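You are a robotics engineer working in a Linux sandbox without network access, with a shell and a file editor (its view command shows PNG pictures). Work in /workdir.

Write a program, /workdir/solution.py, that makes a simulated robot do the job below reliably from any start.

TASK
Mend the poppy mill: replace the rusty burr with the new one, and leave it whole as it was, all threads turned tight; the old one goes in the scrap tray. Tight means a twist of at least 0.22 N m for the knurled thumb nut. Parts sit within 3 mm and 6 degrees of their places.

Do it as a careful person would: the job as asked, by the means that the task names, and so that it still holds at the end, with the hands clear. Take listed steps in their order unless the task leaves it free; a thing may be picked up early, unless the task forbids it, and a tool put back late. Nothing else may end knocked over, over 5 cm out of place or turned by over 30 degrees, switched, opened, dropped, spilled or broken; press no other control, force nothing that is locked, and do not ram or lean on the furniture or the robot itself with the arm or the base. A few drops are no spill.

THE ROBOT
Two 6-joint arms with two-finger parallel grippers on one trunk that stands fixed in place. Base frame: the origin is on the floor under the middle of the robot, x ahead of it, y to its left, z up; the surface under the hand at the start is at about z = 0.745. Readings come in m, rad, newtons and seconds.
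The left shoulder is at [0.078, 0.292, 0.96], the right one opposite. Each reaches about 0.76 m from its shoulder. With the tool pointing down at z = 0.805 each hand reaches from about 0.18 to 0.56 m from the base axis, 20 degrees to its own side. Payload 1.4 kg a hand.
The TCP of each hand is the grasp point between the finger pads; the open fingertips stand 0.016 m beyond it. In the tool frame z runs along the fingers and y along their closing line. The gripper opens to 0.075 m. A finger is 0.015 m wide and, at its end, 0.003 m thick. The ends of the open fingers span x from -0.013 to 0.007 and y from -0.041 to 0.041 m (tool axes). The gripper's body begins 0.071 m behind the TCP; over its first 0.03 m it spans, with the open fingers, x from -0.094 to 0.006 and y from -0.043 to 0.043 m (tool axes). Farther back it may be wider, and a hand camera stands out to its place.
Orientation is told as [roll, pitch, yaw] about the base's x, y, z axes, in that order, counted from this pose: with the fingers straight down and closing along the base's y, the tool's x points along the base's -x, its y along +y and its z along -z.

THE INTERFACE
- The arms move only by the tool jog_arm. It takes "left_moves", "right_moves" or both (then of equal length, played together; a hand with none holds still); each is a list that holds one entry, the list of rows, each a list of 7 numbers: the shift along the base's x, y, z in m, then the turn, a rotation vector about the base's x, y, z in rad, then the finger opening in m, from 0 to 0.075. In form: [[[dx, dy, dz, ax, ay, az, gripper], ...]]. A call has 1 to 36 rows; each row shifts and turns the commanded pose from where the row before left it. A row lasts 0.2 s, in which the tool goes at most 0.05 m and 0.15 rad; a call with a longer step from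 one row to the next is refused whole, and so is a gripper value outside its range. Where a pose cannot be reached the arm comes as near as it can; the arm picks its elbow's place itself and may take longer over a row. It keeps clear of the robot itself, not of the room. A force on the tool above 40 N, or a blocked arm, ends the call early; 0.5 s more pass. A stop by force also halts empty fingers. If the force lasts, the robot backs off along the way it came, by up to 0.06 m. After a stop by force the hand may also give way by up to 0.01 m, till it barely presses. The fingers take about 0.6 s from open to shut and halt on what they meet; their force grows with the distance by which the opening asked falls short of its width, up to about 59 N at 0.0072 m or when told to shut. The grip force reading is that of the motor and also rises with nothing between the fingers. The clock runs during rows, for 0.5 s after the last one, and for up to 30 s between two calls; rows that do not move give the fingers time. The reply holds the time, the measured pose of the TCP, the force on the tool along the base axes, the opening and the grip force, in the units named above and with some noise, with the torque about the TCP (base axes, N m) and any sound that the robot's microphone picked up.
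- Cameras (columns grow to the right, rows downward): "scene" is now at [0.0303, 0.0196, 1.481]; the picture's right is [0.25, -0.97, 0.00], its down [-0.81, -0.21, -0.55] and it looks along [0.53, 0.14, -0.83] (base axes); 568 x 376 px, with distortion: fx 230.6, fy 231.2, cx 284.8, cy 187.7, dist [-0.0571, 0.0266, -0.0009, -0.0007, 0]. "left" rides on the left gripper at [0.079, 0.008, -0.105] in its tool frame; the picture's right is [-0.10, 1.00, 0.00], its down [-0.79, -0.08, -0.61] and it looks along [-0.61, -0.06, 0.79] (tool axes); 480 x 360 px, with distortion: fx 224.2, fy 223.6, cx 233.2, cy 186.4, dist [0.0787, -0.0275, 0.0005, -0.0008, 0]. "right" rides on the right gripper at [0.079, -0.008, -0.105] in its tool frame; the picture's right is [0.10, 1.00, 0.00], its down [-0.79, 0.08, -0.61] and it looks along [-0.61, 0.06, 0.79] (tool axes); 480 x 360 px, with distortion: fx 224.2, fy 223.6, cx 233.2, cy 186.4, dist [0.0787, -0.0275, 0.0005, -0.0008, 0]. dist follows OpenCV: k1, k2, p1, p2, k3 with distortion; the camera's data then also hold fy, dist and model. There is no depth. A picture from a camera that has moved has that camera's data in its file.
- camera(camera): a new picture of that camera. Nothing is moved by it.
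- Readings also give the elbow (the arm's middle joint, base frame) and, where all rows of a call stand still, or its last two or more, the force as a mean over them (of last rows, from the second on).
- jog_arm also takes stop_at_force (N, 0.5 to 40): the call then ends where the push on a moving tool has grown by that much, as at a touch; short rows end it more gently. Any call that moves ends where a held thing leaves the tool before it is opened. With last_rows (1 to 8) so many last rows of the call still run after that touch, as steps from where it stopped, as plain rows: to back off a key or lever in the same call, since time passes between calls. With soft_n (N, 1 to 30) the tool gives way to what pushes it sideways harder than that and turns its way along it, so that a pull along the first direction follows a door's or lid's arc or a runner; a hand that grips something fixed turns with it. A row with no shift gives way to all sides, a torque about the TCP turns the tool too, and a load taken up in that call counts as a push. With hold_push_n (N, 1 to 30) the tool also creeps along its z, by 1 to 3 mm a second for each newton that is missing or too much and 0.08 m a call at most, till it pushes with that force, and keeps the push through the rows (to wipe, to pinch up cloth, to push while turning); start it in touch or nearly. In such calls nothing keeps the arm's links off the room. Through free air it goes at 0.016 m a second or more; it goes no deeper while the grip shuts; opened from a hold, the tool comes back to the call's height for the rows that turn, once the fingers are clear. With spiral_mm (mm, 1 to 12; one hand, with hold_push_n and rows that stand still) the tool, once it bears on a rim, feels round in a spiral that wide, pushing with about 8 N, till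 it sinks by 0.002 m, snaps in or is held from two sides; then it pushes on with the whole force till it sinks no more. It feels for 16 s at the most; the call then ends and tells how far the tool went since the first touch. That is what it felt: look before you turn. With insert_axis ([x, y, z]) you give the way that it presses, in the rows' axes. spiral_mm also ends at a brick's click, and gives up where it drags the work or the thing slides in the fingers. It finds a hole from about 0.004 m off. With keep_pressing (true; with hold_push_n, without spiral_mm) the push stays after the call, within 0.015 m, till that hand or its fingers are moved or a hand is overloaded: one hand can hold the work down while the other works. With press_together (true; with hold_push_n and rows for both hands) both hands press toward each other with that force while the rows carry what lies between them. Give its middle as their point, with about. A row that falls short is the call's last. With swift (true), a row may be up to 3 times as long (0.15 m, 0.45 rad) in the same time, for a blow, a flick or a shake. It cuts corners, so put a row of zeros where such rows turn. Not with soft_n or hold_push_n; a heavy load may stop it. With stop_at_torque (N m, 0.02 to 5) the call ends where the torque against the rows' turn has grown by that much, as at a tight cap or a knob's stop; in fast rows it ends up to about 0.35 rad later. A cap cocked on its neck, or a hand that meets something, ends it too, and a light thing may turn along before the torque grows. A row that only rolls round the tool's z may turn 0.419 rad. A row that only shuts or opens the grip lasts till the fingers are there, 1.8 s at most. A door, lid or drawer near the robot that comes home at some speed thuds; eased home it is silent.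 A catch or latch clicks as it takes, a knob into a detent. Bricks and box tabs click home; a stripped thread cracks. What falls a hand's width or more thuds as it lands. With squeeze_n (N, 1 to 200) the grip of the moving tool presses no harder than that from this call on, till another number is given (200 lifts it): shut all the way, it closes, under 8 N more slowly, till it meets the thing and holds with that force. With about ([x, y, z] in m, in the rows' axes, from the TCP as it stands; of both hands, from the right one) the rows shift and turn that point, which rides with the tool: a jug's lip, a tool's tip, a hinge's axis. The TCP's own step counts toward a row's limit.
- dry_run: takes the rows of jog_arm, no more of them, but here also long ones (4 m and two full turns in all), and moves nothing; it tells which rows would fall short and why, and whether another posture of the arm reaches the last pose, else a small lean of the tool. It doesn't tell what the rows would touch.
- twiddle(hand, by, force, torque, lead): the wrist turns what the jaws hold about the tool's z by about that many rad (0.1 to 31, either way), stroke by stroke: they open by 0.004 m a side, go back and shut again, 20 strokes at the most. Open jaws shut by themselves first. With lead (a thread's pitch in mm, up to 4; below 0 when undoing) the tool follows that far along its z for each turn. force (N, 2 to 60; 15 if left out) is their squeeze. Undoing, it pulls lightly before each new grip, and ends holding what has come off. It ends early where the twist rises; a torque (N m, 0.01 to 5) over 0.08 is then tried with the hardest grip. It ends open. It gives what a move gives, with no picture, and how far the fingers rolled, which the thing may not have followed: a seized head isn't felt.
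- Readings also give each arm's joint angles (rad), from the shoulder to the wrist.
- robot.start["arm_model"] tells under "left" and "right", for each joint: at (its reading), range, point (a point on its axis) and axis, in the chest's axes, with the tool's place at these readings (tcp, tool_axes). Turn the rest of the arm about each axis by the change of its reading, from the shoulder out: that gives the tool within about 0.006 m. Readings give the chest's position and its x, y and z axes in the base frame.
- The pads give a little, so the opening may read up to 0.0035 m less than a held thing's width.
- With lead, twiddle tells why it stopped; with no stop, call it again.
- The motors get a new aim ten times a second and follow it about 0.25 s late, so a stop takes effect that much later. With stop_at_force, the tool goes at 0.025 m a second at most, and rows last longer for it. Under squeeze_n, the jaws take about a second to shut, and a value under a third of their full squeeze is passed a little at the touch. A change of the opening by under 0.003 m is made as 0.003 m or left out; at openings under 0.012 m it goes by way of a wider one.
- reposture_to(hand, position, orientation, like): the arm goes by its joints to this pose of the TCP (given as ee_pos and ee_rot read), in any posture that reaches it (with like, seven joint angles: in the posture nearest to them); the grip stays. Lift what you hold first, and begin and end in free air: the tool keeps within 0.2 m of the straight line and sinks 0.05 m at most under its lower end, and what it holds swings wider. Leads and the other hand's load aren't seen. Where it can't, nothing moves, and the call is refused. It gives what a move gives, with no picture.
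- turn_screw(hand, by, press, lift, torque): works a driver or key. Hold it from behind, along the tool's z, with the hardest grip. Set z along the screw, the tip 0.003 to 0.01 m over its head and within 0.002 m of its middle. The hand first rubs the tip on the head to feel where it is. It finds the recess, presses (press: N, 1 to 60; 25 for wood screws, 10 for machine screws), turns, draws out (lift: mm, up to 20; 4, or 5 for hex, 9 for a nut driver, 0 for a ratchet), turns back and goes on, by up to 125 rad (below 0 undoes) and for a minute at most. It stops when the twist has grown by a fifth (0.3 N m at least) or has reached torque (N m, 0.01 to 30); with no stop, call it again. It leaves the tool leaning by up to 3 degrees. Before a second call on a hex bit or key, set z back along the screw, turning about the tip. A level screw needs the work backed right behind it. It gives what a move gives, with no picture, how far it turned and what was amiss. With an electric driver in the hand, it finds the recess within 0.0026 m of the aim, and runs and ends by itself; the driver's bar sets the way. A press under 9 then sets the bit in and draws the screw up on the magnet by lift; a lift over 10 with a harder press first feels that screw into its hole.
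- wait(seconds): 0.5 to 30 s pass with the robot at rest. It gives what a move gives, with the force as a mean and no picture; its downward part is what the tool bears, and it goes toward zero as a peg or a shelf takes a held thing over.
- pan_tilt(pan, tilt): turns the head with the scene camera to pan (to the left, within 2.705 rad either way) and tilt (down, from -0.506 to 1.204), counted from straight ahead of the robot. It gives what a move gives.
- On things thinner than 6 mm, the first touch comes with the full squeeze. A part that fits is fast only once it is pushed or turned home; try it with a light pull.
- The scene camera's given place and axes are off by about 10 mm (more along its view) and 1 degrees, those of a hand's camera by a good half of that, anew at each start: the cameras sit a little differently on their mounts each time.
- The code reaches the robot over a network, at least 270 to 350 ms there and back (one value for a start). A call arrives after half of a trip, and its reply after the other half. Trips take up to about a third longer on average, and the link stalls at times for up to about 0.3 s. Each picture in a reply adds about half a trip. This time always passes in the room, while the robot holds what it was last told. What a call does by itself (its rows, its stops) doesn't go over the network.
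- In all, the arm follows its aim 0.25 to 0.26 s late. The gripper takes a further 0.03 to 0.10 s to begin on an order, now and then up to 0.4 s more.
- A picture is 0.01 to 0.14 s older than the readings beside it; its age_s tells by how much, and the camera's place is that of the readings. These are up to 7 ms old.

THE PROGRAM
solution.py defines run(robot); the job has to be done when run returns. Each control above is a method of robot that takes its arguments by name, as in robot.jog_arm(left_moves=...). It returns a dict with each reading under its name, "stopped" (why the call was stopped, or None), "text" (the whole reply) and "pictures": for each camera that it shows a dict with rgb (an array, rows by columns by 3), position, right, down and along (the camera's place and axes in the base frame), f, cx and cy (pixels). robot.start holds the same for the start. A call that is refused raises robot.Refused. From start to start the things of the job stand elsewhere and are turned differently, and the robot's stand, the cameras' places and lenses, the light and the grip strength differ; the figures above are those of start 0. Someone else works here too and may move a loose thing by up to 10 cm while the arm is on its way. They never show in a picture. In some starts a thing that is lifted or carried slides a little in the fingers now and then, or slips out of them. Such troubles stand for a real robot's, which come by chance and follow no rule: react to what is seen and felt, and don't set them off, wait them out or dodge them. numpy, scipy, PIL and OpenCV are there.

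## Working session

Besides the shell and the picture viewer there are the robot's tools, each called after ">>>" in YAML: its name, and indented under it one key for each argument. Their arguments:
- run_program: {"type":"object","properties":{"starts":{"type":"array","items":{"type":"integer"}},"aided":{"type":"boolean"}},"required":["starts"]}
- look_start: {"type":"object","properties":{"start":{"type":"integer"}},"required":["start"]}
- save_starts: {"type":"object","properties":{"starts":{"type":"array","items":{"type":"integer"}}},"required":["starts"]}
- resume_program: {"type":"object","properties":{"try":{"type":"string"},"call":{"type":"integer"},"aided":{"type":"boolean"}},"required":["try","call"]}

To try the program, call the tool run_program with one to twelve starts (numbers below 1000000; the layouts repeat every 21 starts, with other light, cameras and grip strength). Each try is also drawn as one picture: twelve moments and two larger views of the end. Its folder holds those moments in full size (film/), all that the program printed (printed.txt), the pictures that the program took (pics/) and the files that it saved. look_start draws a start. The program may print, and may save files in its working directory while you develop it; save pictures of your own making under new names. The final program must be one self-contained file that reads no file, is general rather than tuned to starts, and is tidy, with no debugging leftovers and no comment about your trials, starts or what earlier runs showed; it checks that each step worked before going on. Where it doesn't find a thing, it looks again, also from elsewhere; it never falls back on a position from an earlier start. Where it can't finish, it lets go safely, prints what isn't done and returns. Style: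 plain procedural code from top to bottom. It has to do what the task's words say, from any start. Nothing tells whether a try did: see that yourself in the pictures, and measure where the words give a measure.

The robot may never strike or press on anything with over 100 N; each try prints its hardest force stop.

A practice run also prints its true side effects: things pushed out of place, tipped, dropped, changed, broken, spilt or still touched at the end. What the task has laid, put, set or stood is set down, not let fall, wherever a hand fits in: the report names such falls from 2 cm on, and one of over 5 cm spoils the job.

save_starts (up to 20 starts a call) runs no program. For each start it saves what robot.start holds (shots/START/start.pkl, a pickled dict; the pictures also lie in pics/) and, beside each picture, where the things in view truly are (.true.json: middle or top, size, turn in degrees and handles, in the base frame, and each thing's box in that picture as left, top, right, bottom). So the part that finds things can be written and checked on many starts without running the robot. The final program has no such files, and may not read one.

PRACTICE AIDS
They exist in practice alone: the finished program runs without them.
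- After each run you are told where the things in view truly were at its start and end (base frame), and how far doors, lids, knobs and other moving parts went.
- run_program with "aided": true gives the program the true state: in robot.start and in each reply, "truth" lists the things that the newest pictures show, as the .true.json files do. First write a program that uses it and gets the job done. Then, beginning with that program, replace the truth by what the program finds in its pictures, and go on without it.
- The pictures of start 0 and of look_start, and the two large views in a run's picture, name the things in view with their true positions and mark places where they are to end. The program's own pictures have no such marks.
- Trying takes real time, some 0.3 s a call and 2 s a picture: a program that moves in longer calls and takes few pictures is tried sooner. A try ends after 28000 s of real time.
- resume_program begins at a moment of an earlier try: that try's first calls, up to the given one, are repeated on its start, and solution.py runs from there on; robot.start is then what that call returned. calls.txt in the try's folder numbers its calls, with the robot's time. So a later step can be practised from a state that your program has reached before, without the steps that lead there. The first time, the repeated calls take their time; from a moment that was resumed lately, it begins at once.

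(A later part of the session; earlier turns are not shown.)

>>> run_program:
  starts: [136,137,138,139,140,141,142,143,144,145,146,147]

```text
start 136: the program ran to its end; ended at 912 s after 494 calls; force stops 0; side effects: none; picture: runs/062_start136/film.png
truly, at the start (base frame, m): poppy mill foot middle [0.479, 0.128, 0.821], turned -87.0 degrees; new burr middle [0.593, 0.325, 0.757], turned -95.0 degrees; dark runner middle [0.479, 0.128, 0.809], turned -87.0 degrees; brass hopper middle [0.479, 0.128, 0.837], turned -87.0 degrees; mill crank middle [0.481, 0.095, 0.868], turned -87.0 degrees; thrust collar middle [0.479, 0.128, 0.867], turned -87.0 degrees; knurled thumb nut middle [0.479, 0.128, 0.88], turned -87.0 degrees; axle cap middle [0.479, 0.128, 0.896], turned -87.0 degrees; rusty burr middle [0.479, 0.128, 0.793], turned -87.0 degrees; scrap top [0.615, -0.152, 0.749], turned -63.0 degrees; spares board middle [0.593, 0.325, 0.75], turned -95.0 degrees
truly, at the end (base frame, m): poppy mill foot middle [0.479, 0.128, 0.821], turned -87.0 degrees; new burr middle [0.479, 0.128, 0.793], turned -89.0 degrees; dark runner middle [0.479, 0.129, 0.809], turned -86.0 degrees; brass hopper middle [0.479, 0.128, 0.837], turned -87.0 degrees; mill crank middle [0.479, 0.095, 0.868], turned -89.0 degrees; thrust collar middle [0.479, 0.129, 0.867], turned -93.0 degrees; knurled thumb nut middle [0.479, 0.128, 0.88], turned -87.0 degrees; axle cap middle [0.479, 0.128, 0.896], turned -89.0 degrees; rusty burr middle [0.616, -0.154, 0.755], turned -180.0 degrees; scrap top [0.615, -0.152, 0.749], turned -63.0 degrees; serviette middle [0.594, -0.413, 0.766], its own corners [[0.562, -0.391, 0.746], [0.57, -0.498, 0.746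], [0.684, -0.413, 0.757], [0.584, -0.316, 0.746]], 22% lying open; spares board middle [0.593, 0.325, 0.75], turned -95.0 degrees
The mill is mended and the rusty burr is in the scrap tray.

start 137: the program ran to its end; ended at 832 s after 467 calls; force stops 0; side effects: none; picture: runs/062_start137/film.png
truly, at the start (base frame, m): poppy mill foot middle [0.453, 0.112, 0.821], turned -26.0 degrees; new burr middle [0.549, 0.317, 0.757], turned -103.0 degrees; dark runner middle [0.453, 0.112, 0.809], turned -26.0 degrees; brass hopper middle [0.453, 0.112, 0.837], turned -26.0 degrees; mill crank middle [0.483, 0.097, 0.868], turned -26.0 degrees; thrust collar middle [0.453, 0.112, 0.867], turned -26.0 degrees; knurled thumb nut middle [0.453, 0.112, 0.88], turned -26.0 degrees; axle cap middle [0.453, 0.112, 0.896], turned -26.0 degrees; rusty burr middle [0.453, 0.112, 0.793], turned -26.0 degrees; scrap top [0.582, -0.134, 0.749], turned -67.0 degrees; spares board middle [0.549, 0.317, 0.75], turned -103.0 degrees; scrap tray middle [0.582, -0.134, 0.756], turned -67.0 degrees
truly, at the end (base frame, m): poppy mill foot middle [0.453, 0.112, 0.821], turned -26.0 degrees; new burr middle [0.452, 0.112, 0.793], turned 154.0 degrees; dark runner middle [0.452, 0.112, 0.809], turned -22.0 degrees; brass hopper middle [0.452, 0.112, 0.837], turned -21.0 degrees; mill crank middle [0.483, 0.099, 0.868], turned -23.0 degrees; thrust collar middle [0.452, 0.112, 0.867], turned -37.0 degrees; knurled thumb nut middle [0.453, 0.112, 0.88], turned -21.0 degrees; axle cap middle [0.453, 0.112, 0.896], turned -26.0 degrees; rusty burr middle [0.585, -0.136, 0.755], turned -82.0 degrees; scrap top [0.582, -0.134, 0.749], turned -67.0 degrees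; serviette middle [0.544, -0.413, 0.766], its own corners [[0.512, -0.391, 0.746], [0.52, -0.498, 0.746], [0.634, -0.413, 0.757], [0.534, -0.316, 0.746]], 22% lying open; spares board middle [0.549, 0.317, 0.75], turned -103.0 degrees; blue shorts middle [0.589, 0.625, 0.78], its own corners (two of the hem, then the upper outer ends) [[0.548, 0.633, 0.746], [0.56, 0.534, 0.746], [0.671, 0.524, 0.75], [0.702, 0.653, 0.748]], the middle of its top edge [0.618, 0.561, 0.746], 18% lying open
The mill is mended and the rusty burr is in the scrap tray.

start 138: the program ran to its end; ended at 988 s after 589 calls; force stops 0; side effects: none; picture: runs/062_start138/film.png
truly, at the start (base frame, m): poppy mill foot middle [0.44, -0.034, 0.821], turned -52.0 degrees; new burr middle [0.54, 0.156, 0.757], turned -119.0 degrees; dark runner middle [0.44, -0.034, 0.809], turned -52.0 degrees; brass hopper middle [0.44, -0.034, 0.837], turned -52.0 degrees; mill crank middle [0.461, -0.06, 0.868], turned -52.0 degrees; thrust collar middle [0.44, -0.034, 0.867], turned -52.0 degrees; knurled thumb nut middle [0.44, -0.034, 0.88], turned -52.0 degrees; axle cap middle [0.44, -0.034, 0.896], turned -52.0 degrees; rusty burr middle [0.44, -0.034, 0.793], turned -52.0 degrees; scrap top [0.558, -0.236, 0.749], turned -73.0 degrees; spares board middle [0.527, 0.182, 0.75], turned -99.0 degrees; scrap tray middle [0.558, -0.236, 0.756], turned -73.0 degrees; blue shorts middle [0.589, 0.525, 0.78], its own corners (two of the hem, then the upper outer ends) [[0.548, 0.533, 0.746], [0.56, 0.434, 0.746], [0.671, 0.424, 0.75], [0.702, 0.553, 0.748]], the middle of its top edge [0.618, 0.461, 0.746], 18% lying open
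truly, at the end (base frame, m): poppy mill foot middle [0.44, -0.034, 0.821], turned -52.0 degrees; new burr middle [0.44, -0.033, 0.793], turned 129.0 degrees; dark runner middle [0.44, -0.033, 0.809], turned -49.0 degrees; brass hopper middle [0.44, -0.033, 0.837], turned -49.0 degrees; mill crank middle [0.461, -0.06, 0.868], turned -52.0 degrees; thrust collar middle [0.44, -0.033, 0.867], turned -59.0 degrees; knurled thumb nut middle [0.44, -0.034, 0.88], turned -77.0 degrees; axle cap middle [0.44, -0.034, 0.896], turned -54.0 degrees; rusty burr middle [0.559, -0.238, 0.755], turned 169.0 degrees; scrap top [0.558, -0.236, 0.749], turned -73.0 degrees; serviette middle [0.544, -0.513, 0.766], its own corners [[0.512, -0.491, 0.746], [0.52, -0.598, 0.746], [0.634, -0.513, 0.757], [0.534, -0.416, 0.746]], 22% lying open; blue shorts middle [0.589, 0.525, 0.78], its own corners (two of the hem, then the upper outer ends) [[0.548, 0.533, 0.746], [0.56, 0.434, 0.746], [0.671, 0.424, 0.75], [0.702, 0.553, 0.748]], the middle of its top edge [0.618, 0.461, 0.746], 18% lying open
The mill is mended and the rusty burr is in the scrap tray.

start 139: the program ran to its end; ended at 907 s after 506 calls; force stops 0; side effects: none; picture: runs/062_start139/film.png
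truly, at the start (base frame, m): poppy mill foot middle [0.439, 0.184, 0.821], turned -108.0 degrees; dark runner middle [0.439, 0.184, 0.809], turned -108.0 degrees; brass hopper middle [0.439, 0.184, 0.837], turned -108.0 degrees; mill crank middle [0.428, 0.152, 0.868], turned -108.0 degrees; thrust collar middle [0.439, 0.184, 0.867], turned -108.0 degrees; knurled thumb nut middle [0.439, 0.184, 0.88], turned -108.0 degrees; axle cap middle [0.439, 0.184, 0.896], turned -108.0 degrees; rusty burr middle [0.439, 0.184, 0.793], turned -108.0 degrees; scrap top [0.605, -0.048, 0.749], turned -88.0 degrees; serviette middle [0.594, -0.313, 0.766], its own corners [[0.562, -0.291, 0.746], [0.571, -0.397, 0.746], [0.684, -0.313, 0.757], [0.584, -0.216, 0.746]], 22% lying open; scrap tray middle [0.605, -0.048, 0.756], turned -88.0 degrees; spares board middle [0.601, 0.443, 0.75], turned -92.0 degrees
truly, at the end (base frame, m): poppy mill foot middle [0.439, 0.184, 0.821], turned -108.0 degrees; new burr middle [0.439, 0.184, 0.793], turned -110.0 degrees; dark runner middle [0.438, 0.184, 0.809], turned -105.0 degrees; brass hopper middle [0.438, 0.184, 0.837], turned -103.0 degrees; mill crank middle [0.429, 0.152, 0.868], turned -105.0 degrees; thrust collar middle [0.439, 0.184, 0.867], turned -119.0 degrees; knurled thumb nut middle [0.439, 0.184, 0.88], turned -105.0 degrees; axle cap middle [0.439, 0.184, 0.896], turned -112.0 degrees; rusty burr middle [0.607, -0.05, 0.755], turned 168.0 degrees; scrap top [0.605, -0.048, 0.749], turned -88.0 degrees; spares board middle [0.601, 0.443, 0.75], turned -92.0 degrees; serviette middle [0.594, -0.313, 0.766], its own corners [[0.562, -0.291, 0.746], [0.571, -0.397, 0.746], [0.684, -0.313, 0.757], [0.584, -0.216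, 0.746]], 22% lying open
Trouble: the runner slipped out of the fingers.
The mill is mended and the rusty burr is in the scrap tray.

start 140: the program ran to its end; ended at 848 s after 478 calls; force stops 0; side effects: none; picture: runs/062_start140/film.png
truly, at the start (base frame, m): poppy mill foot middle [0.49, 0.185, 0.821], turned -61.0 degrees; new burr middle [0.492, 0.394, 0.757], turned -36.0 degrees; dark runner middle [0.49, 0.184, 0.809], turned -61.0 degrees; brass hopper middle [0.49, 0.184, 0.837], turned -61.0 degrees; mill crank middle [0.506, 0.155, 0.868], turned -61.0 degrees; thrust collar middle [0.49, 0.185, 0.867], turned -61.0 degrees; knurled thumb nut middle [0.49, 0.185, 0.88], turned -61.0 degrees; axle cap middle [0.49, 0.185, 0.896], turned -61.0 degrees; rusty burr middle [0.49, 0.185, 0.793], turned -61.0 degrees; scrap top [0.543, -0.052, 0.749], turned -106.0 degrees; serviette middle [0.544, -0.313, 0.766], its own corners [[0.512, -0.291, 0.746], [0.521, -0.397, 0.746], [0.634, -0.313, 0.757], [0.534, -0.216, 0.746]], 22% lying open; scrap tray middle [0.543, -0.052, 0.756], turned -106.0 degrees; spares board middle [0.516, 0.388, 0.75], turned -88.0 degrees
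truly, at the end (base frame, m): poppy mill foot middle [0.49, 0.185, 0.821], turned -61.0 degrees; new burr middle [0.489, 0.185, 0.793], turned -62.0 degrees; dark runner middle [0.49, 0.185, 0.809], turned -61.0 degrees; brass hopper middle [0.489, 0.185, 0.837], turned -60.0 degrees; mill crank middle [0.505, 0.155, 0.868], turned -63.0 degrees; thrust collar middle [0.49, 0.185, 0.867], turned -67.0 degrees; knurled thumb nut middle [0.49, 0.185, 0.88], turned -53.0 degrees; axle cap middle [0.49, 0.185, 0.896], turned -58.0 degrees; rusty burr middle [0.548, -0.054, 0.755], turned -134.0 degrees; scrap top [0.543, -0.052, 0.749], turned -106.0 degrees; spares board middle [0.514, 0.388, 0.75], turned -88.0 degrees; serviette middle [0.544, -0.313, 0.766], its own corners [[0.512, -0.291, 0.746], [0.521, -0.397, 0.746], [0.634, -0.313, 0.757], [0.534, -0.216, 0.746]], 22% lying open
The mill is mended and the rusty burr is in the scrap tray.

start 141: the program ran to its end; ended at 988 s after 564 calls; force stops 0; side effects: none; picture: runs/062_start141/film.png
truly, at the start (base frame, m): poppy mill foot middle [0.47, 0.065, 0.821], turned -33.0 degrees; new burr middle [0.503, 0.317, 0.757], turned 102.0 degrees; dark runner middle [0.47, 0.065, 0.809], turned -33.0 degrees; brass hopper middle [0.47, 0.065, 0.837], turned -33.0 degrees; mill crank middle [0.498, 0.047, 0.868], turned -33.0 degrees; thrust collar middle [0.47, 0.065, 0.867], turned -33.0 degrees; knurled thumb nut middle [0.47, 0.065, 0.88], turned -33.0 degrees; axle cap middle [0.47, 0.065, 0.896], turned -33.0 degrees; rusty burr middle [0.47, 0.065, 0.793], turned -33.0 degrees; scrap top [0.544, -0.131, 0.749], turned -89.0 degrees; scrap tray middle [0.544, -0.131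, 0.756], turned -89.0 degrees; spares board middle [0.52, 0.341, 0.75], turned -80.0 degrees; blue shorts middle [0.589, 0.625, 0.78], its own corners (two of the hem, then the upper outer ends) [[0.548, 0.633, 0.746], [0.56, 0.534, 0.746], [0.671, 0.525, 0.75], [0.702, 0.653, 0.748]], the middle of its top edge [0.617, 0.561, 0.746], 18% lying open
truly, at the end (base frame, m): poppy mill foot middle [0.469, 0.067, 0.821], turned -29.0 degrees; new burr middle [0.469, 0.067, 0.793], turned -30.0 degrees; dark runner middle [0.469, 0.067, 0.809], turned -32.0 degrees; brass hopper middle [0.469, 0.067, 0.837], turned -31.0 degrees; mill crank middle [0.497, 0.049, 0.868], turned -34.0 degrees; thrust collar middle [0.469, 0.067, 0.867], turned -47.0 degrees; knurled thumb nut middle [0.469, 0.067, 0.88], turned -8.0 degrees; axle cap middle [0.469, 0.067, 0.896], turned -34.0 degrees; rusty burr middle [0.546, -0.134, 0.755], turned -86.0 degrees; scrap top [0.544, -0.131, 0.749], turned -89.0 degrees; serviette middle [0.544, -0.413, 0.766], its own corners [[0.512, -0.391, 0.746], [0.521, -0.497, 0.746], [0.634, -0.413, 0.757], [0.534, -0.316, 0.746]], 22% lying open; spares board middle [0.52, 0.34, 0.75], turned -80.0 degrees; blue shorts middle [0.589, 0.625, 0.78], its own corners (two of the hem, then the upper outer ends) [[0.548, 0.633, 0.746], [0.56, 0.534, 0.746], [0.671, 0.525, 0.75], [0.702, 0.653, 0.748]], the middle of its top edge [0.617, 0.561, 0.746], 18% lying open
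The mill is mended and the rusty burr is in the scrap tray.

start 142: the program ran to its end; ended at 723 s after 384 calls; force stops 0; side effects: none; picture: runs/062_start142/film.png
truly, at the start (base frame, m): poppy mill foot middle [0.453, 0.112, 0.821], turned -82.0 degrees; new burr middle [0.519, 0.317, 0.757], turned 3.0 degrees; dark runner middle [0.453, 0.112, 0.809], turned -82.0 degrees; brass hopper middle [0.453, 0.112, 0.837], turned -82.0 degrees; mill crank middle [0.457, 0.079, 0.868], turned -82.0 degrees; thrust collar middle [0.453, 0.112, 0.867], turned -82.0 degrees; knurled thumb nut middle [0.453, 0.112, 0.88], turned -82.0 degrees; axle cap middle [0.453, 0.112, 0.896], turned -82.0 degrees; rusty burr middle [0.453, 0.112, 0.793], turned -82.0 degrees; scrap top [0.5, -0.057, 0.749], turned -77.0 degrees; serviette middle [0.544, -0.413, 0.766], its own corners [[0.512, -0.391, 0.746], [0.521, -0.497, 0.746], [0.634, -0.413, 0.757], [0.534, -0.316, 0.746]], 22% lying open; scrap tray middle [0.5, -0.057, 0.756], turned -77.0 degrees; spares board middle [0.517, 0.33, 0.75], turned -100.0 degrees
truly, at the end (base frame, m): poppy mill foot middle [0.453, 0.112, 0.821], turned -82.0 degrees; new burr middle [0.452, 0.113, 0.793], turned -81.0 degrees; dark runner middle [0.453, 0.113, 0.809], turned -79.0 degrees; brass hopper middle [0.452, 0.113, 0.837], turned -77.0 degrees; mill crank middle [0.46, 0.08, 0.868], turned -77.0 degrees; thrust collar middle [0.442, 0.235, 0.751], turned -65.0 degrees; knurled thumb nut middle [0.294, 0.215, 0.752], turned 8.0 degrees; axle cap middle [0.339, 0.156, 0.753], turned -82.0 degrees; rusty burr middle [0.5, -0.058, 0.755], turned -124.0 degrees; scrap top [0.5, -0.057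, 0.749], turned -77.0 degrees; serviette middle [0.544, -0.413, 0.766], its own corners [[0.512, -0.391, 0.746], [0.521, -0.497, 0.746], [0.634, -0.413, 0.757], [0.534, -0.316, 0.746]], 22% lying open; spares board middle [0.517, 0.33, 0.75], turned -100.0 degrees
Trouble: the collar is out of reach.
Trouble: the collar is out of reach.
Trouble: the collar is out of reach.
Trouble: the collar is out of reach.
Trouble: the collar is out of reach.
Trouble: the collar is out of reach.
Not done: putting on the collar, putting on the nut, turning the nut tight, putting on the cap, checking the mill.

start 143: the program ran to its end; ended at 1027 s after 567 calls; force stops 0; side effects: none; picture: runs/062_start143/film.png
truly, at the start (base frame, m): poppy mill foot middle [0.522, 0.173, 0.821], turned -101.0 degrees; new burr middle [0.563, 0.378, 0.757], turned -42.0 degrees; dark runner middle [0.522, 0.173, 0.809], turned -101.0 degrees; brass hopper middle [0.522, 0.173, 0.837], turned -101.0 degrees; mill crank middle [0.516, 0.14, 0.868], turned -101.0 degrees; thrust collar middle [0.522, 0.173, 0.867], turned -101.0 degrees; knurled thumb nut middle [0.522, 0.173, 0.88], turned -101.0 degrees; axle cap middle [0.522, 0.173, 0.896], turned -101.0 degrees; rusty burr middle [0.522, 0.173, 0.793], turned -101.0 degrees; scrap top [0.564, -0.051, 0.749], turned -115.0 degrees; scrap tray middle [0.564, -0.051, 0.756], turned -115.0 degrees; spares board middle [0.576, 0.382, 0.75], turned -58.0 degrees
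truly, at the end (base frame, m): poppy mill foot middle [0.522, 0.173, 0.821], turned -101.0 degrees; new burr middle [0.522, 0.173, 0.793], turned -101.0 degrees; dark runner middle [0.522, 0.174, 0.809], turned -103.0 degrees; brass hopper middle [0.522, 0.174, 0.837], turned -105.0 degrees; mill crank middle [0.512, 0.142, 0.868], turned -107.0 degrees; thrust collar middle [0.523, 0.173, 0.867], turned -108.0 degrees; knurled thumb nut middle [0.522, 0.173, 0.88], turned -104.0 degrees; axle cap middle [0.522, 0.173, 0.896], turned -103.0 degrees; rusty burr middle [0.565, -0.054, 0.755], turned 136.0 degrees; scrap top [0.564, -0.051, 0.749], turned -115.0 degrees; spares board middle [0.577, 0.382, 0.75], turned -58.0 degrees; serviette middle [0.594, -0.363, 0.766], its own corners [[0.562, -0.341, 0.746], [0.57, -0.448, 0.746], [0.684, -0.363, 0.757], [0.584, -0.266, 0.746]], 22% lying open
Trouble: the mill is not seen where it stood.
The mill is mended and the rusty burr is in the scrap tray.

start 144: the program ran to its end; ended at 934 s after 509 calls; force stops 0; side effects: none; picture: runs/062_start144/film.png
truly, at the start (base frame, m): poppy mill foot middle [0.442, 0.155, 0.821], turned -100.0 degrees; new burr middle [0.526, 0.353, 0.757], turned -96.0 degrees; dark runner middle [0.442, 0.154, 0.809], turned -100.0 degrees; brass hopper middle [0.442, 0.154, 0.837], turned -100.0 degrees; mill crank middle [0.436, 0.122, 0.868], turned -100.0 degrees; knurled thumb nut middle [0.442, 0.155, 0.88], turned -100.0 degrees; axle cap middle [0.442, 0.155, 0.896], turned -100.0 degrees; rusty burr middle [0.442, 0.154, 0.793], turned -100.0 degrees; scrap top [0.51, -0.009, 0.749], turned -84.0 degrees; serviette middle [0.544,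 -0.363, 0.766], its own corners [[0.512, -0.341, 0.746], [0.521, -0.447, 0.746], [0.634, -0.363, 0.757], [0.534, -0.266, 0.746]], 22% lying open; scrap tray middle [0.51, -0.009, 0.756], turned -84.0 degrees; spares board middle [0.523, 0.33, 0.75], turned -95.0 degrees
truly, at the end (base frame, m): poppy mill foot middle [0.442, 0.155, 0.821], turned -101.0 degrees; new burr middle [0.441, 0.154, 0.793], turned -100.0 degrees; dark runner middle [0.441, 0.155, 0.809], turned -96.0 degrees; brass hopper middle [0.441, 0.155, 0.837], turned -94.0 degrees; mill crank middle [0.438, 0.122, 0.868], turned -96.0 degrees; thrust collar middle [0.442, 0.155, 0.867], turned -108.0 degrees; knurled thumb nut middle [0.442, 0.155, 0.88], turned -104.0 degrees; axle cap middle [0.442, 0.155, 0.896], turned -98.0 degrees; rusty burr middle [0.51, -0.01, 0.755], turned -115.0 degrees; scrap top [0.51, -0.009, 0.749], turned -84.0 degrees; spares board middle [0.524, 0.33, 0.75], turned -95.0 degrees; serviette middle [0.544, -0.363, 0.766], its own corners [[0.512, -0.341, 0.746], [0.521, -0.447, 0.746], [0.634, -0.363, 0.757], [0.534, -0.266, 0.746]], 22% lying open
Trouble: the rusty burr slipped out of the fingers.
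Trouble: the rusty burr slipped out of the fingers.
The mill is mended and the rusty burr is in the scrap tray.

start 145: the program ran to its end; ended at 858 s after 479 calls; force stops 0; side effects: none; picture: runs/062_start145/film.png
truly, at the start (base frame, m): poppy mill foot middle [0.466, 0.15, 0.821], turned -126.0 degrees; new burr middle [0.552, 0.376, 0.757], turned -95.0 degrees; dark runner middle [0.466, 0.15, 0.809], turned -126.0 degrees; brass hopper middle [0.466, 0.15, 0.837], turned -126.0 degrees; mill crank middle [0.446, 0.123, 0.868], turned -126.0 degrees; thrust collar middle [0.466, 0.15, 0.867], turned -126.0 degrees; knurled thumb nut middle [0.466, 0.15, 0.88], turned -126.0 degrees; axle cap middle [0.466, 0.15, 0.896], turned -126.0 degrees; rusty burr middle [0.466, 0.15, 0.793], turned -126.0 degrees; scrap top [0.533, -0.072, 0.749], turned -78.0 degrees; scrap tray middle [0.533, -0.072, 0.756], turned -78.0 degrees; spares board middle [0.552, 0.376, 0.75], turned -95.0 degrees
truly, at the end (base frame, m): poppy mill foot middle [0.466, 0.15, 0.821], turned -126.0 degrees; new burr middle [0.466, 0.15, 0.793], turned -128.0 degrees; dark runner middle [0.465, 0.15, 0.809], turned -124.0 degrees; brass hopper middle [0.465, 0.149, 0.837], turned -122.0 degrees; mill crank middle [0.447, 0.122, 0.868], turned -124.0 degrees; thrust collar middle [0.466, 0.15, 0.867], turned -135.0 degrees; knurled thumb nut middle [0.466, 0.15, 0.88], turned -109.0 degrees; axle cap middle [0.466, 0.15, 0.896], turned -133.0 degrees; rusty burr middle [0.536, -0.074, 0.755], turned -177.0 degrees; scrap top [0.533, -0.072, 0.749], turned -78.0 degrees; serviette middle [0.544, -0.363, 0.766], its own corners [[0.512, -0.341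, 0.746], [0.52, -0.448, 0.746], [0.634, -0.363, 0.757], [0.534, -0.266, 0.746]], 22% lying open; spares board middle [0.552, 0.376, 0.75], turned -95.0 degrees
The mill is mended and the rusty burr is in the scrap tray.

start 146: the program ran to its end; ended at 895 s after 484 calls; force stops 0; side effects: none; picture: runs/062_start146/film.png
truly, at the start (base frame, m): poppy mill foot middle [0.432, 0.026, 0.821], turned -113.0 degrees; new burr middle [0.53, 0.221, 0.757], turned 77.0 degrees; dark runner middle [0.432, 0.026, 0.809], turned -113.0 degrees; brass hopper middle [0.432, 0.026, 0.837], turned -113.0 degrees; mill crank middle [0.419, -0.005, 0.868], turned -113.0 degrees; thrust collar middle [0.432, 0.026, 0.867], turned -113.0 degrees; knurled thumb nut middle [0.432, 0.026, 0.88], turned -113.0 degrees; axle cap middle [0.432, 0.026, 0.896], turned -113.0 degrees; rusty burr middle [0.432, 0.026, 0.793], turned -113.0 degrees; scrap top [0.527, -0.205, 0.749], turned -61.0 degrees; scrap tray middle [0.527, -0.205, 0.756], turned -61.0 degrees; spares board middle [0.529, 0.23, 0.75], turned -60.0 degrees
truly, at the end (base frame, m): poppy mill foot middle [0.431, 0.026, 0.821], turned -113.0 degrees; new burr middle [0.431, 0.027, 0.793], turned 67.0 degrees; dark runner middle [0.431, 0.026, 0.809], turned -111.0 degrees; brass hopper middle [0.431, 0.027, 0.837], turned -109.0 degrees; mill crank middle [0.419, -0.004, 0.868], turned -111.0 degrees; thrust collar middle [0.432, 0.027, 0.867], turned -102.0 degrees; knurled thumb nut middle [0.431, 0.026, 0.88], turned -122.0 degrees; axle cap middle [0.431, 0.026, 0.896], turned -112.0 degrees; rusty burr middle [0.527, -0.206, 0.755], turned -154.0 degrees; scrap top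 [0.527, -0.205, 0.749], turned -61.0 degrees; serviette middle [0.544, -0.463, 0.766], its own corners [[0.512, -0.441, 0.746], [0.52, -0.548, 0.746], [0.634, -0.463, 0.757], [0.534, -0.366, 0.746]], 22% lying open; blue shorts middle [0.589, 0.575, 0.78], its own corners (two of the hem, then the upper outer ends) [[0.548, 0.583, 0.746], [0.56, 0.484, 0.746], [0.671, 0.474, 0.75], [0.702, 0.603, 0.748]], the middle of its top edge [0.618, 0.511, 0.746], 18% lying open; spares board middle [0.529, 0.23, 0.75], turned -60.0 degrees
Trouble: the collar slipped out of the fingers.
The mill is mended and the rusty burr is in the scrap tray.

start 147: the program ran to its end; ended at 838 s after 476 calls; force stops 0; side effects: none; picture: runs/062_start147/film.png
truly, at the start (base frame, m): poppy mill foot middle [0.441, 0.165, 0.821], turned -83.0 degrees; new burr middle [0.528, 0.368, 0.757], turned -105.0 degrees; dark runner middle [0.441, 0.165, 0.809], turned -83.0 degrees; brass hopper middle [0.441, 0.165, 0.837], turned -83.0 degrees; mill crank middle [0.445, 0.131, 0.868], turned -83.0 degrees; thrust collar middle [0.441, 0.165, 0.867], turned -83.0 degrees; knurled thumb nut middle [0.441, 0.165, 0.88], turned -83.0 degrees; axle cap middle [0.441, 0.165, 0.896], turned -83.0 degrees; rusty burr middle [0.441, 0.165, 0.793], turned -83.0 degrees; scrap top [0.543, -0.088, 0.749], turned -113.0 degrees; spares board middle [0.528, 0.368, 0.75], turned -105.0 degrees; scrap tray middle [0.543, -0.088, 0.756], turned -113.0 degrees
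truly, at the end (base frame, m): poppy mill foot middle [0.441, 0.165, 0.821], turned -83.0 degrees; new burr middle [0.441, 0.164, 0.793], turned -84.0 degrees; dark runner middle [0.441, 0.165, 0.809], turned -80.0 degrees; brass hopper middle [0.441, 0.165, 0.837], turned -80.0 degrees; mill crank middle [0.446, 0.132, 0.868], turned -82.0 degrees; thrust collar middle [0.442, 0.165, 0.867], turned -89.0 degrees; knurled thumb nut middle [0.441, 0.165, 0.88], turned -69.0 degrees; axle cap middle [0.441, 0.165, 0.896], turned -84.0 degrees; rusty burr middle [0.544, -0.091, 0.755], turned -138.0 degrees; scrap top [0.543, -0.088, 0.749], turned -113.0 degrees; serviette middle [0.544, -0.363, 0.766], its own corners [[0.512, -0.341, 0.746], [0.52, -0.448, 0.746], [0.634, -0.363, 0.757], [0.534, -0.266, 0.746]], 22% lying open; spares board middle [0.528, 0.368, 0.75], turned -105.0 degrees
The mill is mended and the rusty burr is in the scrap tray.
```

View /workdir/runs/062_start142/film.png

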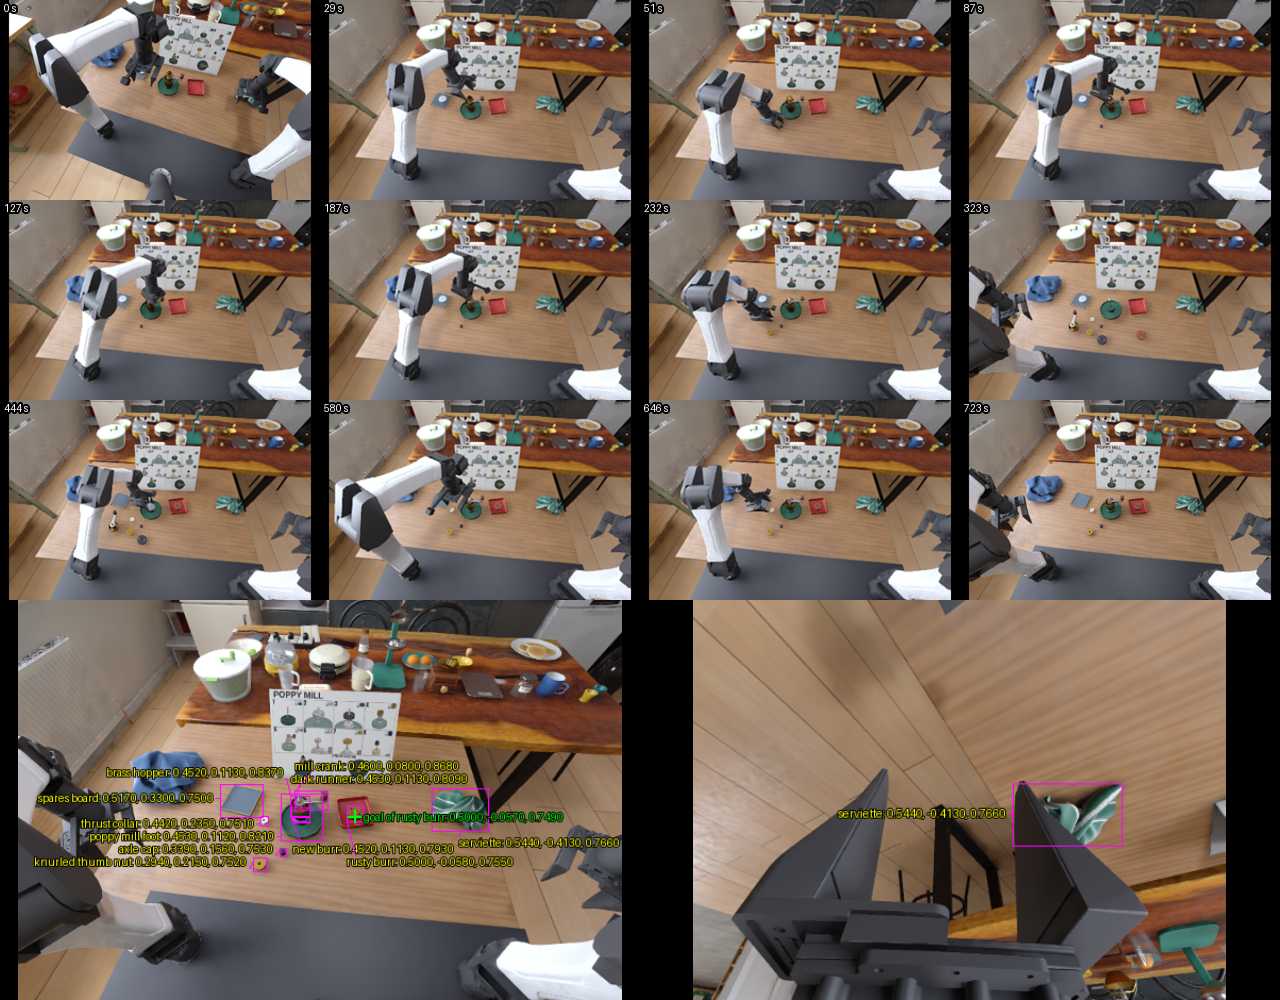

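```bash
cd /workdir; ls runs/062_start142/pics | grep png | tr '\n' ' '; echo; ls runs/062_start143/pics | grep png | tr '\n' ' '; cat t_reach.py; awk 'length>130' solution.py; python - <<'E'
import json,glob
for f in sorted(glob.glob('/workdir/shots/[0-9]/pics/*scene*.true.json'))[:3]+sorted(glob.glob('/workdir/shots/[0-9]/*.true.json'))[:1]:
    d=json.load(open(f)); d=d if isinstance(d,list) else d.get('things',d)
    for t in d:
        if t['name'] in('spares board','scrap tray','dark runner','new burr'): print(t)
E
```

```text
000_left.png 000_right.png 000_scene.png 005_scene.png 007_left.png 008_left.png 011_left.png 014_left.png 016_left.png 019_left.png 022_left.png 034_left.png 043_left.png 046_left.png 115_left.png 123_left.png 131_left.png 133_left.png 142_left.png 151_left.png 153_left.png 163_left.png 171_left.png 173_left.png 179_left.png 187_left.png 189_left.png 198_left.png 205_left.png 209_right.png 210_right.png 212_right.png 214_right.png 216_right.png 224_right.png 226_right.png 236_right.png 239_left.png 247_left.png 254_left.png 256_left.png 264_left.png 268_left.png 291_left.png 293_left.png 303_left.png 308_left.png 318_left.png 320_left.png 330_left.png 334_left.png 361_left.png 363_left.png 365_left.png 374_left.png 376_left.png 378_left.png 386_left.png 389_left.png 391_left.png 399_left.png 401_left.png 404_left.png 412_left.png 414_left.png 416_left.png 425_left.png 427_left.png 429_left.png 
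000_left.png 000_right.png 000_scene.png 005_scene.png 007_left.png 009_left.png 011_left.png 014_left.png 017_left.png 019_left.png 022_left.png 028_left.png 037_left.png 040_left.png 141_left.png 150_left.png 158_left.png 160_left.png 171_left.png 179_left.png 181_left.png 189_left.png 196_left.png 198_left.png 205_left.png 213_left.png 215_left.png 224_left.png 231_left.png 235_right.png 236_right.png 238_right.png 240_right.png 242_right.png 248_right.png 250_right.png 262_right.png 265_left.png 267_left.png 276_left.png 283_left.png 285_left.png 294_left.png 298_left.png 323_left.png 325_left.png 331_left.png 335_left.png 351_left.png 353_left.png 360_left.png 364_left.png 365_left.png 372_left.png 374_left.png 383_left.png 385_left.png 387_left.png 389_left.png 399_left.png 403_left.png 411_left.png 435_left.png 437_left.png 446_left.png 450_left.png 462_left.png 464_left.png 477_left.png 481_left.png 492_left.png 495_left.png 597_left.png 606_left.png 610_left.png 622_left.png 624_left.png import dev,numpy as np,sys
from t_132 import Off
import io,contextlib
with contextlib.redirect_stdout(io.StringIO()):
    o=Off('054_start125',125); sol,W=o.sol,o.W; o.survey(5,[9,11,14,17,19])
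W.body_margin=0.; DEG=sol.DEG
print('mill',W.foot.p,'errors base',W.left.errors[18:21]*1000)
for t in W.things: t.place='gone'
W.foot.p=np.array([2.,2,0]); W.board=np.array([2.,2,0]); W.stack=[]
part=getattr(W,sys.argv[1]); part.place='table'
for y in np.arange(.56,-.3,-.06):
    row=''
    for x in np.arange(.17,.62,.02):
        part.p=np.array([x,y,0.]); part.R=np.eye(3)
        ok=next(sol.any_attitude(W.left,part),None)
        row+=' #' if ok else ' .'
    print('%5.2f'%y,row)
print('x from .17 by .02')
part.p=np.array([.191,.122,0])+np.r_[W.foot.p[:2]*0,0]
hand=sol.hand_points(sol.opening_for(part))
for lean in (44,32,20,10,0,-10,-20,-30,-37):
    s=''
    for rel in range(-180,180,15):
        R=sol.attitude(sol.bearing(W.left,part.p)+rel*DEG,lean*DEG); q,room=sol.joints_for(W.left,sol.grip_of(part),R); b=sol.room_to_body(W.left,q,hand)
        s+=' %4.0f'%(b*1000) if room>0.01 else '    .'
    print('%3d'%lean,s)
print('   ',''.join(' %4d'%r for r in range(-180,180,15)))
        spread = np.r_[np.array([shift, min(shift, 0.6 + roll / 2), shift / 2]) * MM, np.array([min(tilt, roll), tilt, 0.1]) * DEG]
{'name': 'new burr', 'centre': [0.528, 0.369, 0.757], 'size': [0.054, 0.054, 0.012], 'yaw': -105.0, 'tilt': 0, 'foot_top_z': [0.751, 0.763]}
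{'name': 'dark runner', 'centre': [0.441, 0.165, 0.809], 'size': [0.054, 0.051, 0.02], 'yaw': -83.0, 'tilt': 0, 'foot_top_z': [0.799, 0.819], 'box': [270, 185, 286, 196]}
{'name': 'scrap tray', 'centre': [0.543, -0.088, 0.756], 'size': [0.11, 0.11, 0.022], 'yaw': -113.0, 'tilt': 0, 'foot_top_z': [0.745, 0.767], 'box': [331, 170, 370, 205]}
{'name': 'spares board', 'centre': [0.528, 0.369, 0.75], 'size': [0.11, 0.11, 0.01], 'yaw': -105.0, 'tilt': 0, 'foot_top_z': [0.745, 0.755], 'box': [234, 177, 244, 184]}
{'name': 'new burr', 'centre': [0.5, 0.398, 0.757], 'size': [0.054, 0.054, 0.012], 'yaw': -30.0, 'tilt': 0, 'foot_top_z': [0.751, 0.763], 'box': [233, 130, 251, 145]}
{'name': 'dark runner', 'centre': [0.456, 0.171, 0.809], 'size': [0.054, 0.051, 0.02], 'yaw': -109.0, 'tilt': 0, 'foot_top_z': [0.799, 0.819], 'box': [293, 158, 312, 173]}
{'name': 'scrap tray', 'centre': [0.504, -0.092, 0.756], 'size': [0.11, 0.11, 0.022], 'yaw': -102.0, 'tilt': 0, 'foot_top_z': [0.745, 0.767], 'box': [367, 169, 415, 215]}
{'name': 'spares board', 'centre': [0.527, 0.38, 0.75], 'size': [0.11, 0.11, 0.01], 'yaw': -79.0, 'tilt': 0, 'foot_top_z': [0.745, 0.755], 'box': [230, 123, 272, 152]}
{'name': 'new burr', 'centre': [0.524, 0.298, 0.757], 'size': [0.054, 0.054, 0.012], 'yaw': -91.0, 'tilt': 0, 'foot_top_z': [0.751, 0.763], 'box': [189, 128, 200, 144]}
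{'name': 'dark runner', 'centre': [0.309, 0.132, 0.809], 'size': [0.054, 0.051, 0.02], 'yaw': -77.0, 'tilt': 0, 'foot_top_z': [0.799, 0.819], 'box': [226, 186, 246, 200]}
{'name': 'scrap tray', 'centre': [0.498, -0.144, 0.756], 'size': [0.11, 0.11, 0.022], 'yaw': -95.0, 'tilt': 0, 'foot_top_z': [0.745, 0.767], 'box': [312, 129, 349, 163]}
{'name': 'spares board', 'centre': [0.524, 0.298, 0.75], 'size': [0.11, 0.11, 0.01], 'yaw': -91.0, 'tilt': 0, 'foot_top_z': [0.745, 0.755], 'box': [176, 123, 215, 153]}
```

```bash
cd /workdir; cat > t_moved.py <<'E'
"""how often a part that lies up to 10 cm from where it was left has no attitude"""
import os,sys,numpy as np,dev,mock,collections
from lay import LAY
N=int(os.environ.get('N',25))
def one(k):
    res=[]; load=dev.load
    def load2():
        sol=load(); W=sol.world; fetch=sol.fetch; rng=np.random.default_rng(k); T=LAY[k]
        def fetch2(part,yaw,lean):
            if part is not W.new:
                home=part.p; B=T.get('spares board'); n=0
                while n<N:
                    p=home+rng.uniform(.03,.1)*sol.heading(rng.uniform(0,6.3)); r=part.bands[:,2].max()
                    cyl=sol.obstacles([part,W.new]); gap=sol.clearance(p[None]-sol.UP,cyl)-r
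                    if B:
                        off=W.foot.p[:2]-T['poppy mill foot']['centre'][:2]; c=np.r_[B['centre'][:2]+off,0]; d=np.abs((p-c)@sol.turn(np.radians(B['yaw'])*sol.UP))[:2]-.055
                        gap=min(gap,np.linalg.norm(np.maximum(d,0))-r)
                    if gap<.015 or p[0]-W.left.errors[18]-r<.17: continue
                    n+=1; part.p=p; ok=next(sol.any_attitude(W.left,part),None) is not None; why=''
                    if not ok:
                        b=W.board; W.board=np.array([9.,9,0]); why='board' if next(sol.any_attitude(W.left,part),None) else 'other'
                        if why=='other':
                            o=sol.obstacles; sol.obstacles=lambda i:np.zeros((0,4)); why='things' if next(sol.any_attitude(W.left,part),None) else 'arm'; sol.obstacles=o
                        W.board=b
                    res.append((k,part.name,why,(p*1000).round()[:2],round(gap*1000)))
                part.p=home
            fetch(part,yaw,lean)
        sol.fetch=fetch2; return sol
    dev.load=load2; mock.mock(k,0); dev.load=load; return res
if __name__=='__main__':
    from multiprocessing import Pool
    with Pool(2) as P: res=sum(P.map(one,range(20)),[])
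    print(len(res),collections.Counter((r[1],r[2]) for r in res if r[2]))
    for r in res:
        if r[2] in('things','arm'): print(r)
E
time OMP_NUM_THREADS=1 N=20 timeout 560 python t_moved.py | cut -c1-400 | head -70
```

```text
2000 Counter({('hopper', 'arm'): 46, ('collar', 'board'): 25, ('nut', 'board'): 12, ('runner', 'board'): 10, ('collar', 'things'): 2, ('cap', 'things'): 1, ('cap', 'board'): 1})
(0, 'hopper', 'arm', array([245., 362.]), 84)
(0, 'hopper', 'arm', array([210., 356.]), 92)
(0, 'hopper', 'arm', array([221., 333.]), 67)
(1, 'hopper', 'arm', array([231., 379.]), 95)
(1, 'hopper', 'arm', array([239., 406.]), 112)
(2, 'hopper', 'arm', array([225., 491.]), 104)
(2, 'hopper', 'arm', array([228., 432.]), 55)
(2, 'hopper', 'arm', array([228., 467.]), 81)
(2, 'hopper', 'arm', array([228., 443.]), 63)
(2, 'hopper', 'arm', array([208., 502.]), 122)
(3, 'hopper', 'arm', array([282., 401.]), 119)
(3, 'hopper', 'arm', array([263., 326.]), 86)
(3, 'hopper', 'arm', array([270., 292.]), 55)
(3, 'hopper', 'arm', array([286., 418.]), 125)
(3, 'hopper', 'arm', array([262., 349.]), 106)
(4, 'hopper', 'arm', array([265., 266.]), 61)
(4, 'hopper', 'arm', array([261., 209.]), 25)
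(4, 'hopper', 'arm', array([259., 254.]), 55)
(4, 'hopper', 'arm', array([274., 213.]), 16)
(6, 'hopper', 'arm', array([239., 357.]), 107)
(6, 'hopper', 'arm', array([270., 339.]), 78)
(6, 'hopper', 'arm', array([260., 308.]), 55)
(6, 'hopper', 'arm', array([256., 257.]), 21)
(6, 'hopper', 'arm', array([254., 283.]), 38)
(6, 'hopper', 'arm', array([274., 338.]), 75)
(6, 'hopper', 'arm', array([235., 306.]), 68)
(6, 'hopper', 'arm', array([256., 257.]), 21)
(6, 'hopper', 'arm', array([260., 315.]), 60)
(6, 'hopper', 'arm', array([255., 312.]), 60)
(7, 'collar', 'things', array([208., 239.]), 100)
(7, 'collar', 'things', array([196., 272.]), 124)
(7, 'cap', 'things', array([288., 107.]), 28)
(8, 'hopper', 'arm', array([257., 238.]), 72)
(11, 'hopper', 'arm', array([243., 312.]), 35)
(14, 'hopper', 'arm', array([229., 119.]), 99)
(16, 'hopper', 'arm', array([274., 290.]), 54)
(16, 'hopper', 'arm', array([244., 278.]), 52)
(16, 'hopper', 'arm', array([267., 346.]), 110)
(16, 'hopper', 'arm', array([260., 361.]), 126)
(18, 'hopper', 'arm', array([254., 273.]), 90)
(18, 'hopper', 'arm', array([287., 373.]), 120)
(18, 'hopper', 'arm', array([288., 314.]), 84)
(18, 'hopper', 'arm', array([278., 362.]), 119)
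(19, 'hopper', 'arm', array([258., 319.]), 112)
(19, 'hopper', 'arm', array([226., 295.]), 123)
(19, 'hopper', 'arm', array([242., 261.]), 92)
(19, 'hopper', 'arm', array([244., 273.]), 96)
(19, 'hopper', 'arm', array([245., 285.]), 101)
(19, 'hopper', 'arm', array([254., 313.]), 111)
real	3m1.472s
user	5m29.853s
sys	0m0.297s
```

```bash
cd /workdir; cat > e3.py <<'E'
from ed import *
rep('''BOARD_FLOOR = 0.006
''','''BOARD_FLOOR = 0.006
BOARD_RADIUS = 0.115
''')
rep('''def obstacles(ignored):
    """Upright cylinders (x, y, radius, top) round all that stands on the table but the ignored
    things. Of an ignored mill the crank's knob still counts."""''','''def obstacles(ignored, board_radius=BOARD_RADIUS):
    """Upright cylinders (x, y, radius, top) round all that stands on the table but the ignored things. Of an
    ignored mill the crank's knob still counts. The spares board lies somewhere round the new burr's first place."""''')
rep('[[*world.board[:2], 0.115, 0.012]]','[[*world.board[:2], board_radius, 0.012]]')
rep('def attitudes(arm, part, place, choices, on_mill=False):','def attitudes(arm, part, place, choices, on_mill=False, board_radius=BOARD_RADIUS):')
rep('cylinders = obstacles([part, world.foot] if on_mill else [part])','cylinders = obstacles([part, world.foot] if on_mill else [part], board_radius)')
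func('any_attitude','''def any_attitude(arm, part):
    """Attitudes in which a part can be taken as it lies, only to lay it somewhere else.
    Those that bring the fingers near the spares board come last."""
    choices = [choice for leans in ((26, 32), (12, 0, -15), (40, -22, -30), (-37,))
               for choice in ahead(arm, part.p, np.array(leans) * DEG)]
    kinds = [astride(yaw_of(part.R)), askew(yaw_of(part.R))] if part.extras else [choices]
    return (choice for radius in (BOARD_RADIUS, 0.095, 0.075, 0.0) for kind in kinds
            for choice in attitudes(arm, part, part.p, kind, board_radius=radius))
''')
rep('''def mill_attitude(part):''','''def askew(crank_yaw):
    """Choices with the crank standing out at a slant behind the fingers, on the camera's side."""
    return [(crank_yaw + (180 + skew) * DEG, lean * DEG)
            for skew in (32, -32, 42, -42, 52, -52) for lean in (0, 8, -10, -20, -28)]


def mill_attitude(part):''')
rep('''        spread = np.r_[np.array([shift, min(shift, 0.6 + roll / 2), shift / 2]) * MM, np.array([min(tilt, roll), tilt, 0.1]) * DEG]
''','''        shifts, tilts = [shift, min(shift, 0.6 + roll / 2), shift / 2], [min(tilt, roll), tilt, 0.1]
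        spread = np.r_[np.array(shifts) * MM, np.array(tilts) * DEG]
''')
E
python e3.py
cat > t_askew.py <<'E'
import dev,numpy as np,pickle
sol=dev.load(); sol.make_things(); h=sol.world.hopper; DEG=sol.DEG
hand=np.r_[sol.BODY,sol.both_fingers(sol.subdivide(np.r_[sol.FINGER,sol.FINGER_ROOT,sol.FINGER[:1]],12)[0],.075),sol.subdivide(np.r_[sol.RAIL,sol.RAIL[:1]],12)[0]]
cyl=np.array([[*m[:2],max(b[0],b[2]),b[3]] for m,b in h.extras])
for skew in (0,22,32,42,52):
    print(skew,[round(1000*sol.clearance(h.grip*sol.UP+hand@sol.attitude((180+skew)*DEG,l*DEG).T,cyl)) for l in (15,8,0,-10,-20,-28)])
E
python t_askew.py
sed -i 's/if part is not W.new:/if part is not W.new and part.name in os.environ.get("PARTS",part.name):/; s/sol.obstacles=lambda i:/sol.obstacles=lambda *i:/' t_moved.py
time OMP_NUM_THREADS=1 N=20 PARTS="hopper collar" timeout 400 python t_moved.py | cut -c1-300 | head -50
```

```text
0 [17, 23, 32, 32, 31, 31]
22 [18, 23, 24, 23, 23, 23]
32 [18, 20, 20, 19, 19, 19]
42 [12, 16, 15, 15, 14, 14]
52 [6, 9, 9, 9, 8, 8]
800 Counter({('hopper', 'arm'): 61})
(0, 'hopper', 'arm', array([216., 309.]), 50)
(0, 'hopper', 'arm', array([249., 381.]), 103)
(0, 'hopper', 'arm', array([243., 383.]), 105)
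(0, 'hopper', 'arm', array([243., 407.]), 129)
(1, 'hopper', 'arm', array([275., 387.]), 79)
(1, 'hopper', 'arm', array([247., 411.]), 112)
(1, 'hopper', 'arm', array([241., 343.]), 62)
(1, 'hopper', 'arm', array([272., 378.]), 72)
(1, 'hopper', 'arm', array([233., 358.]), 78)
(2, 'hopper', 'arm', array([238., 511.]), 117)
(2, 'hopper', 'arm', array([217., 504.]), 119)
(2, 'hopper', 'arm', array([232., 409.]), 36)
(2, 'hopper', 'arm', array([213., 471.]), 93)
(2, 'hopper', 'arm', array([225., 491.]), 104)
(3, 'hopper', 'arm', array([264., 318.]), 79)
(3, 'hopper', 'arm', array([281., 354.]), 102)
(3, 'hopper', 'arm', array([287., 329.]), 77)
(3, 'hopper', 'arm', array([259., 313.]), 78)
(3, 'hopper', 'arm', array([291., 287.]), 38)
(4, 'hopper', 'arm', array([246., 253.]), 63)
(4, 'hopper', 'arm', array([255., 235.]), 45)
(4, 'hopper', 'arm', array([250., 273.]), 76)
(4, 'hopper', 'arm', array([274., 332.]), 117)
(4, 'hopper', 'arm', array([259., 212.]), 29)
(4, 'hopper', 'arm', array([274., 322.]), 108)
(4, 'hopper', 'arm', array([251., 238.]), 50)
(4, 'hopper', 'arm', array([253., 302.]), 98)
(6, 'hopper', 'arm', array([251., 251.]), 22)
(6, 'hopper', 'arm', array([235., 361.]), 112)
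(6, 'hopper', 'arm', array([274., 325.]), 63)
(6, 'hopper', 'arm', array([236., 303.]), 65)
(6, 'hopper', 'arm', array([257., 309.]), 57)
(6, 'hopper', 'arm', array([256., 395.]), 135)
(6, 'hopper', 'arm', array([239., 357.]), 107)
(7, 'hopper', 'arm', array([274., 354.]), 34)
(8, 'hopper', 'arm', array([266., 260.]), 87)
(11, 'hopper', 'arm', array([245., 329.]), 50)
(11, 'hopper', 'arm', array([238., 309.]), 35)
(11, 'hopper', 'arm', array([253., 342.]), 59)
(13, 'hopper', 'arm', array([259., 398.]), 44)
(14, 'hopper', 'arm', array([232.,  97.]), 114)
(16, 'hopper', 'arm', array([253., 309.]), 77)
(16, 'hopper', 'arm', array([259., 317.]), 83)
(16, 'hopper', 'arm', array([245., 323.]), 93)
(16, 'hopper', 'arm', array([250., 241.]), 19)
(16, 'hopper', 'arm', array([244., 342.]), 111)
(16, 'hopper', 'arm', array([236., 267.]), 47)
(16, 'hopper', 'arm', array([271., 341.]), 104)
(18, 'hopper', 'arm', array([251., 281.]), 97)
real	2m45.535s
user	5m5.379s
sys	0m0.168s
```

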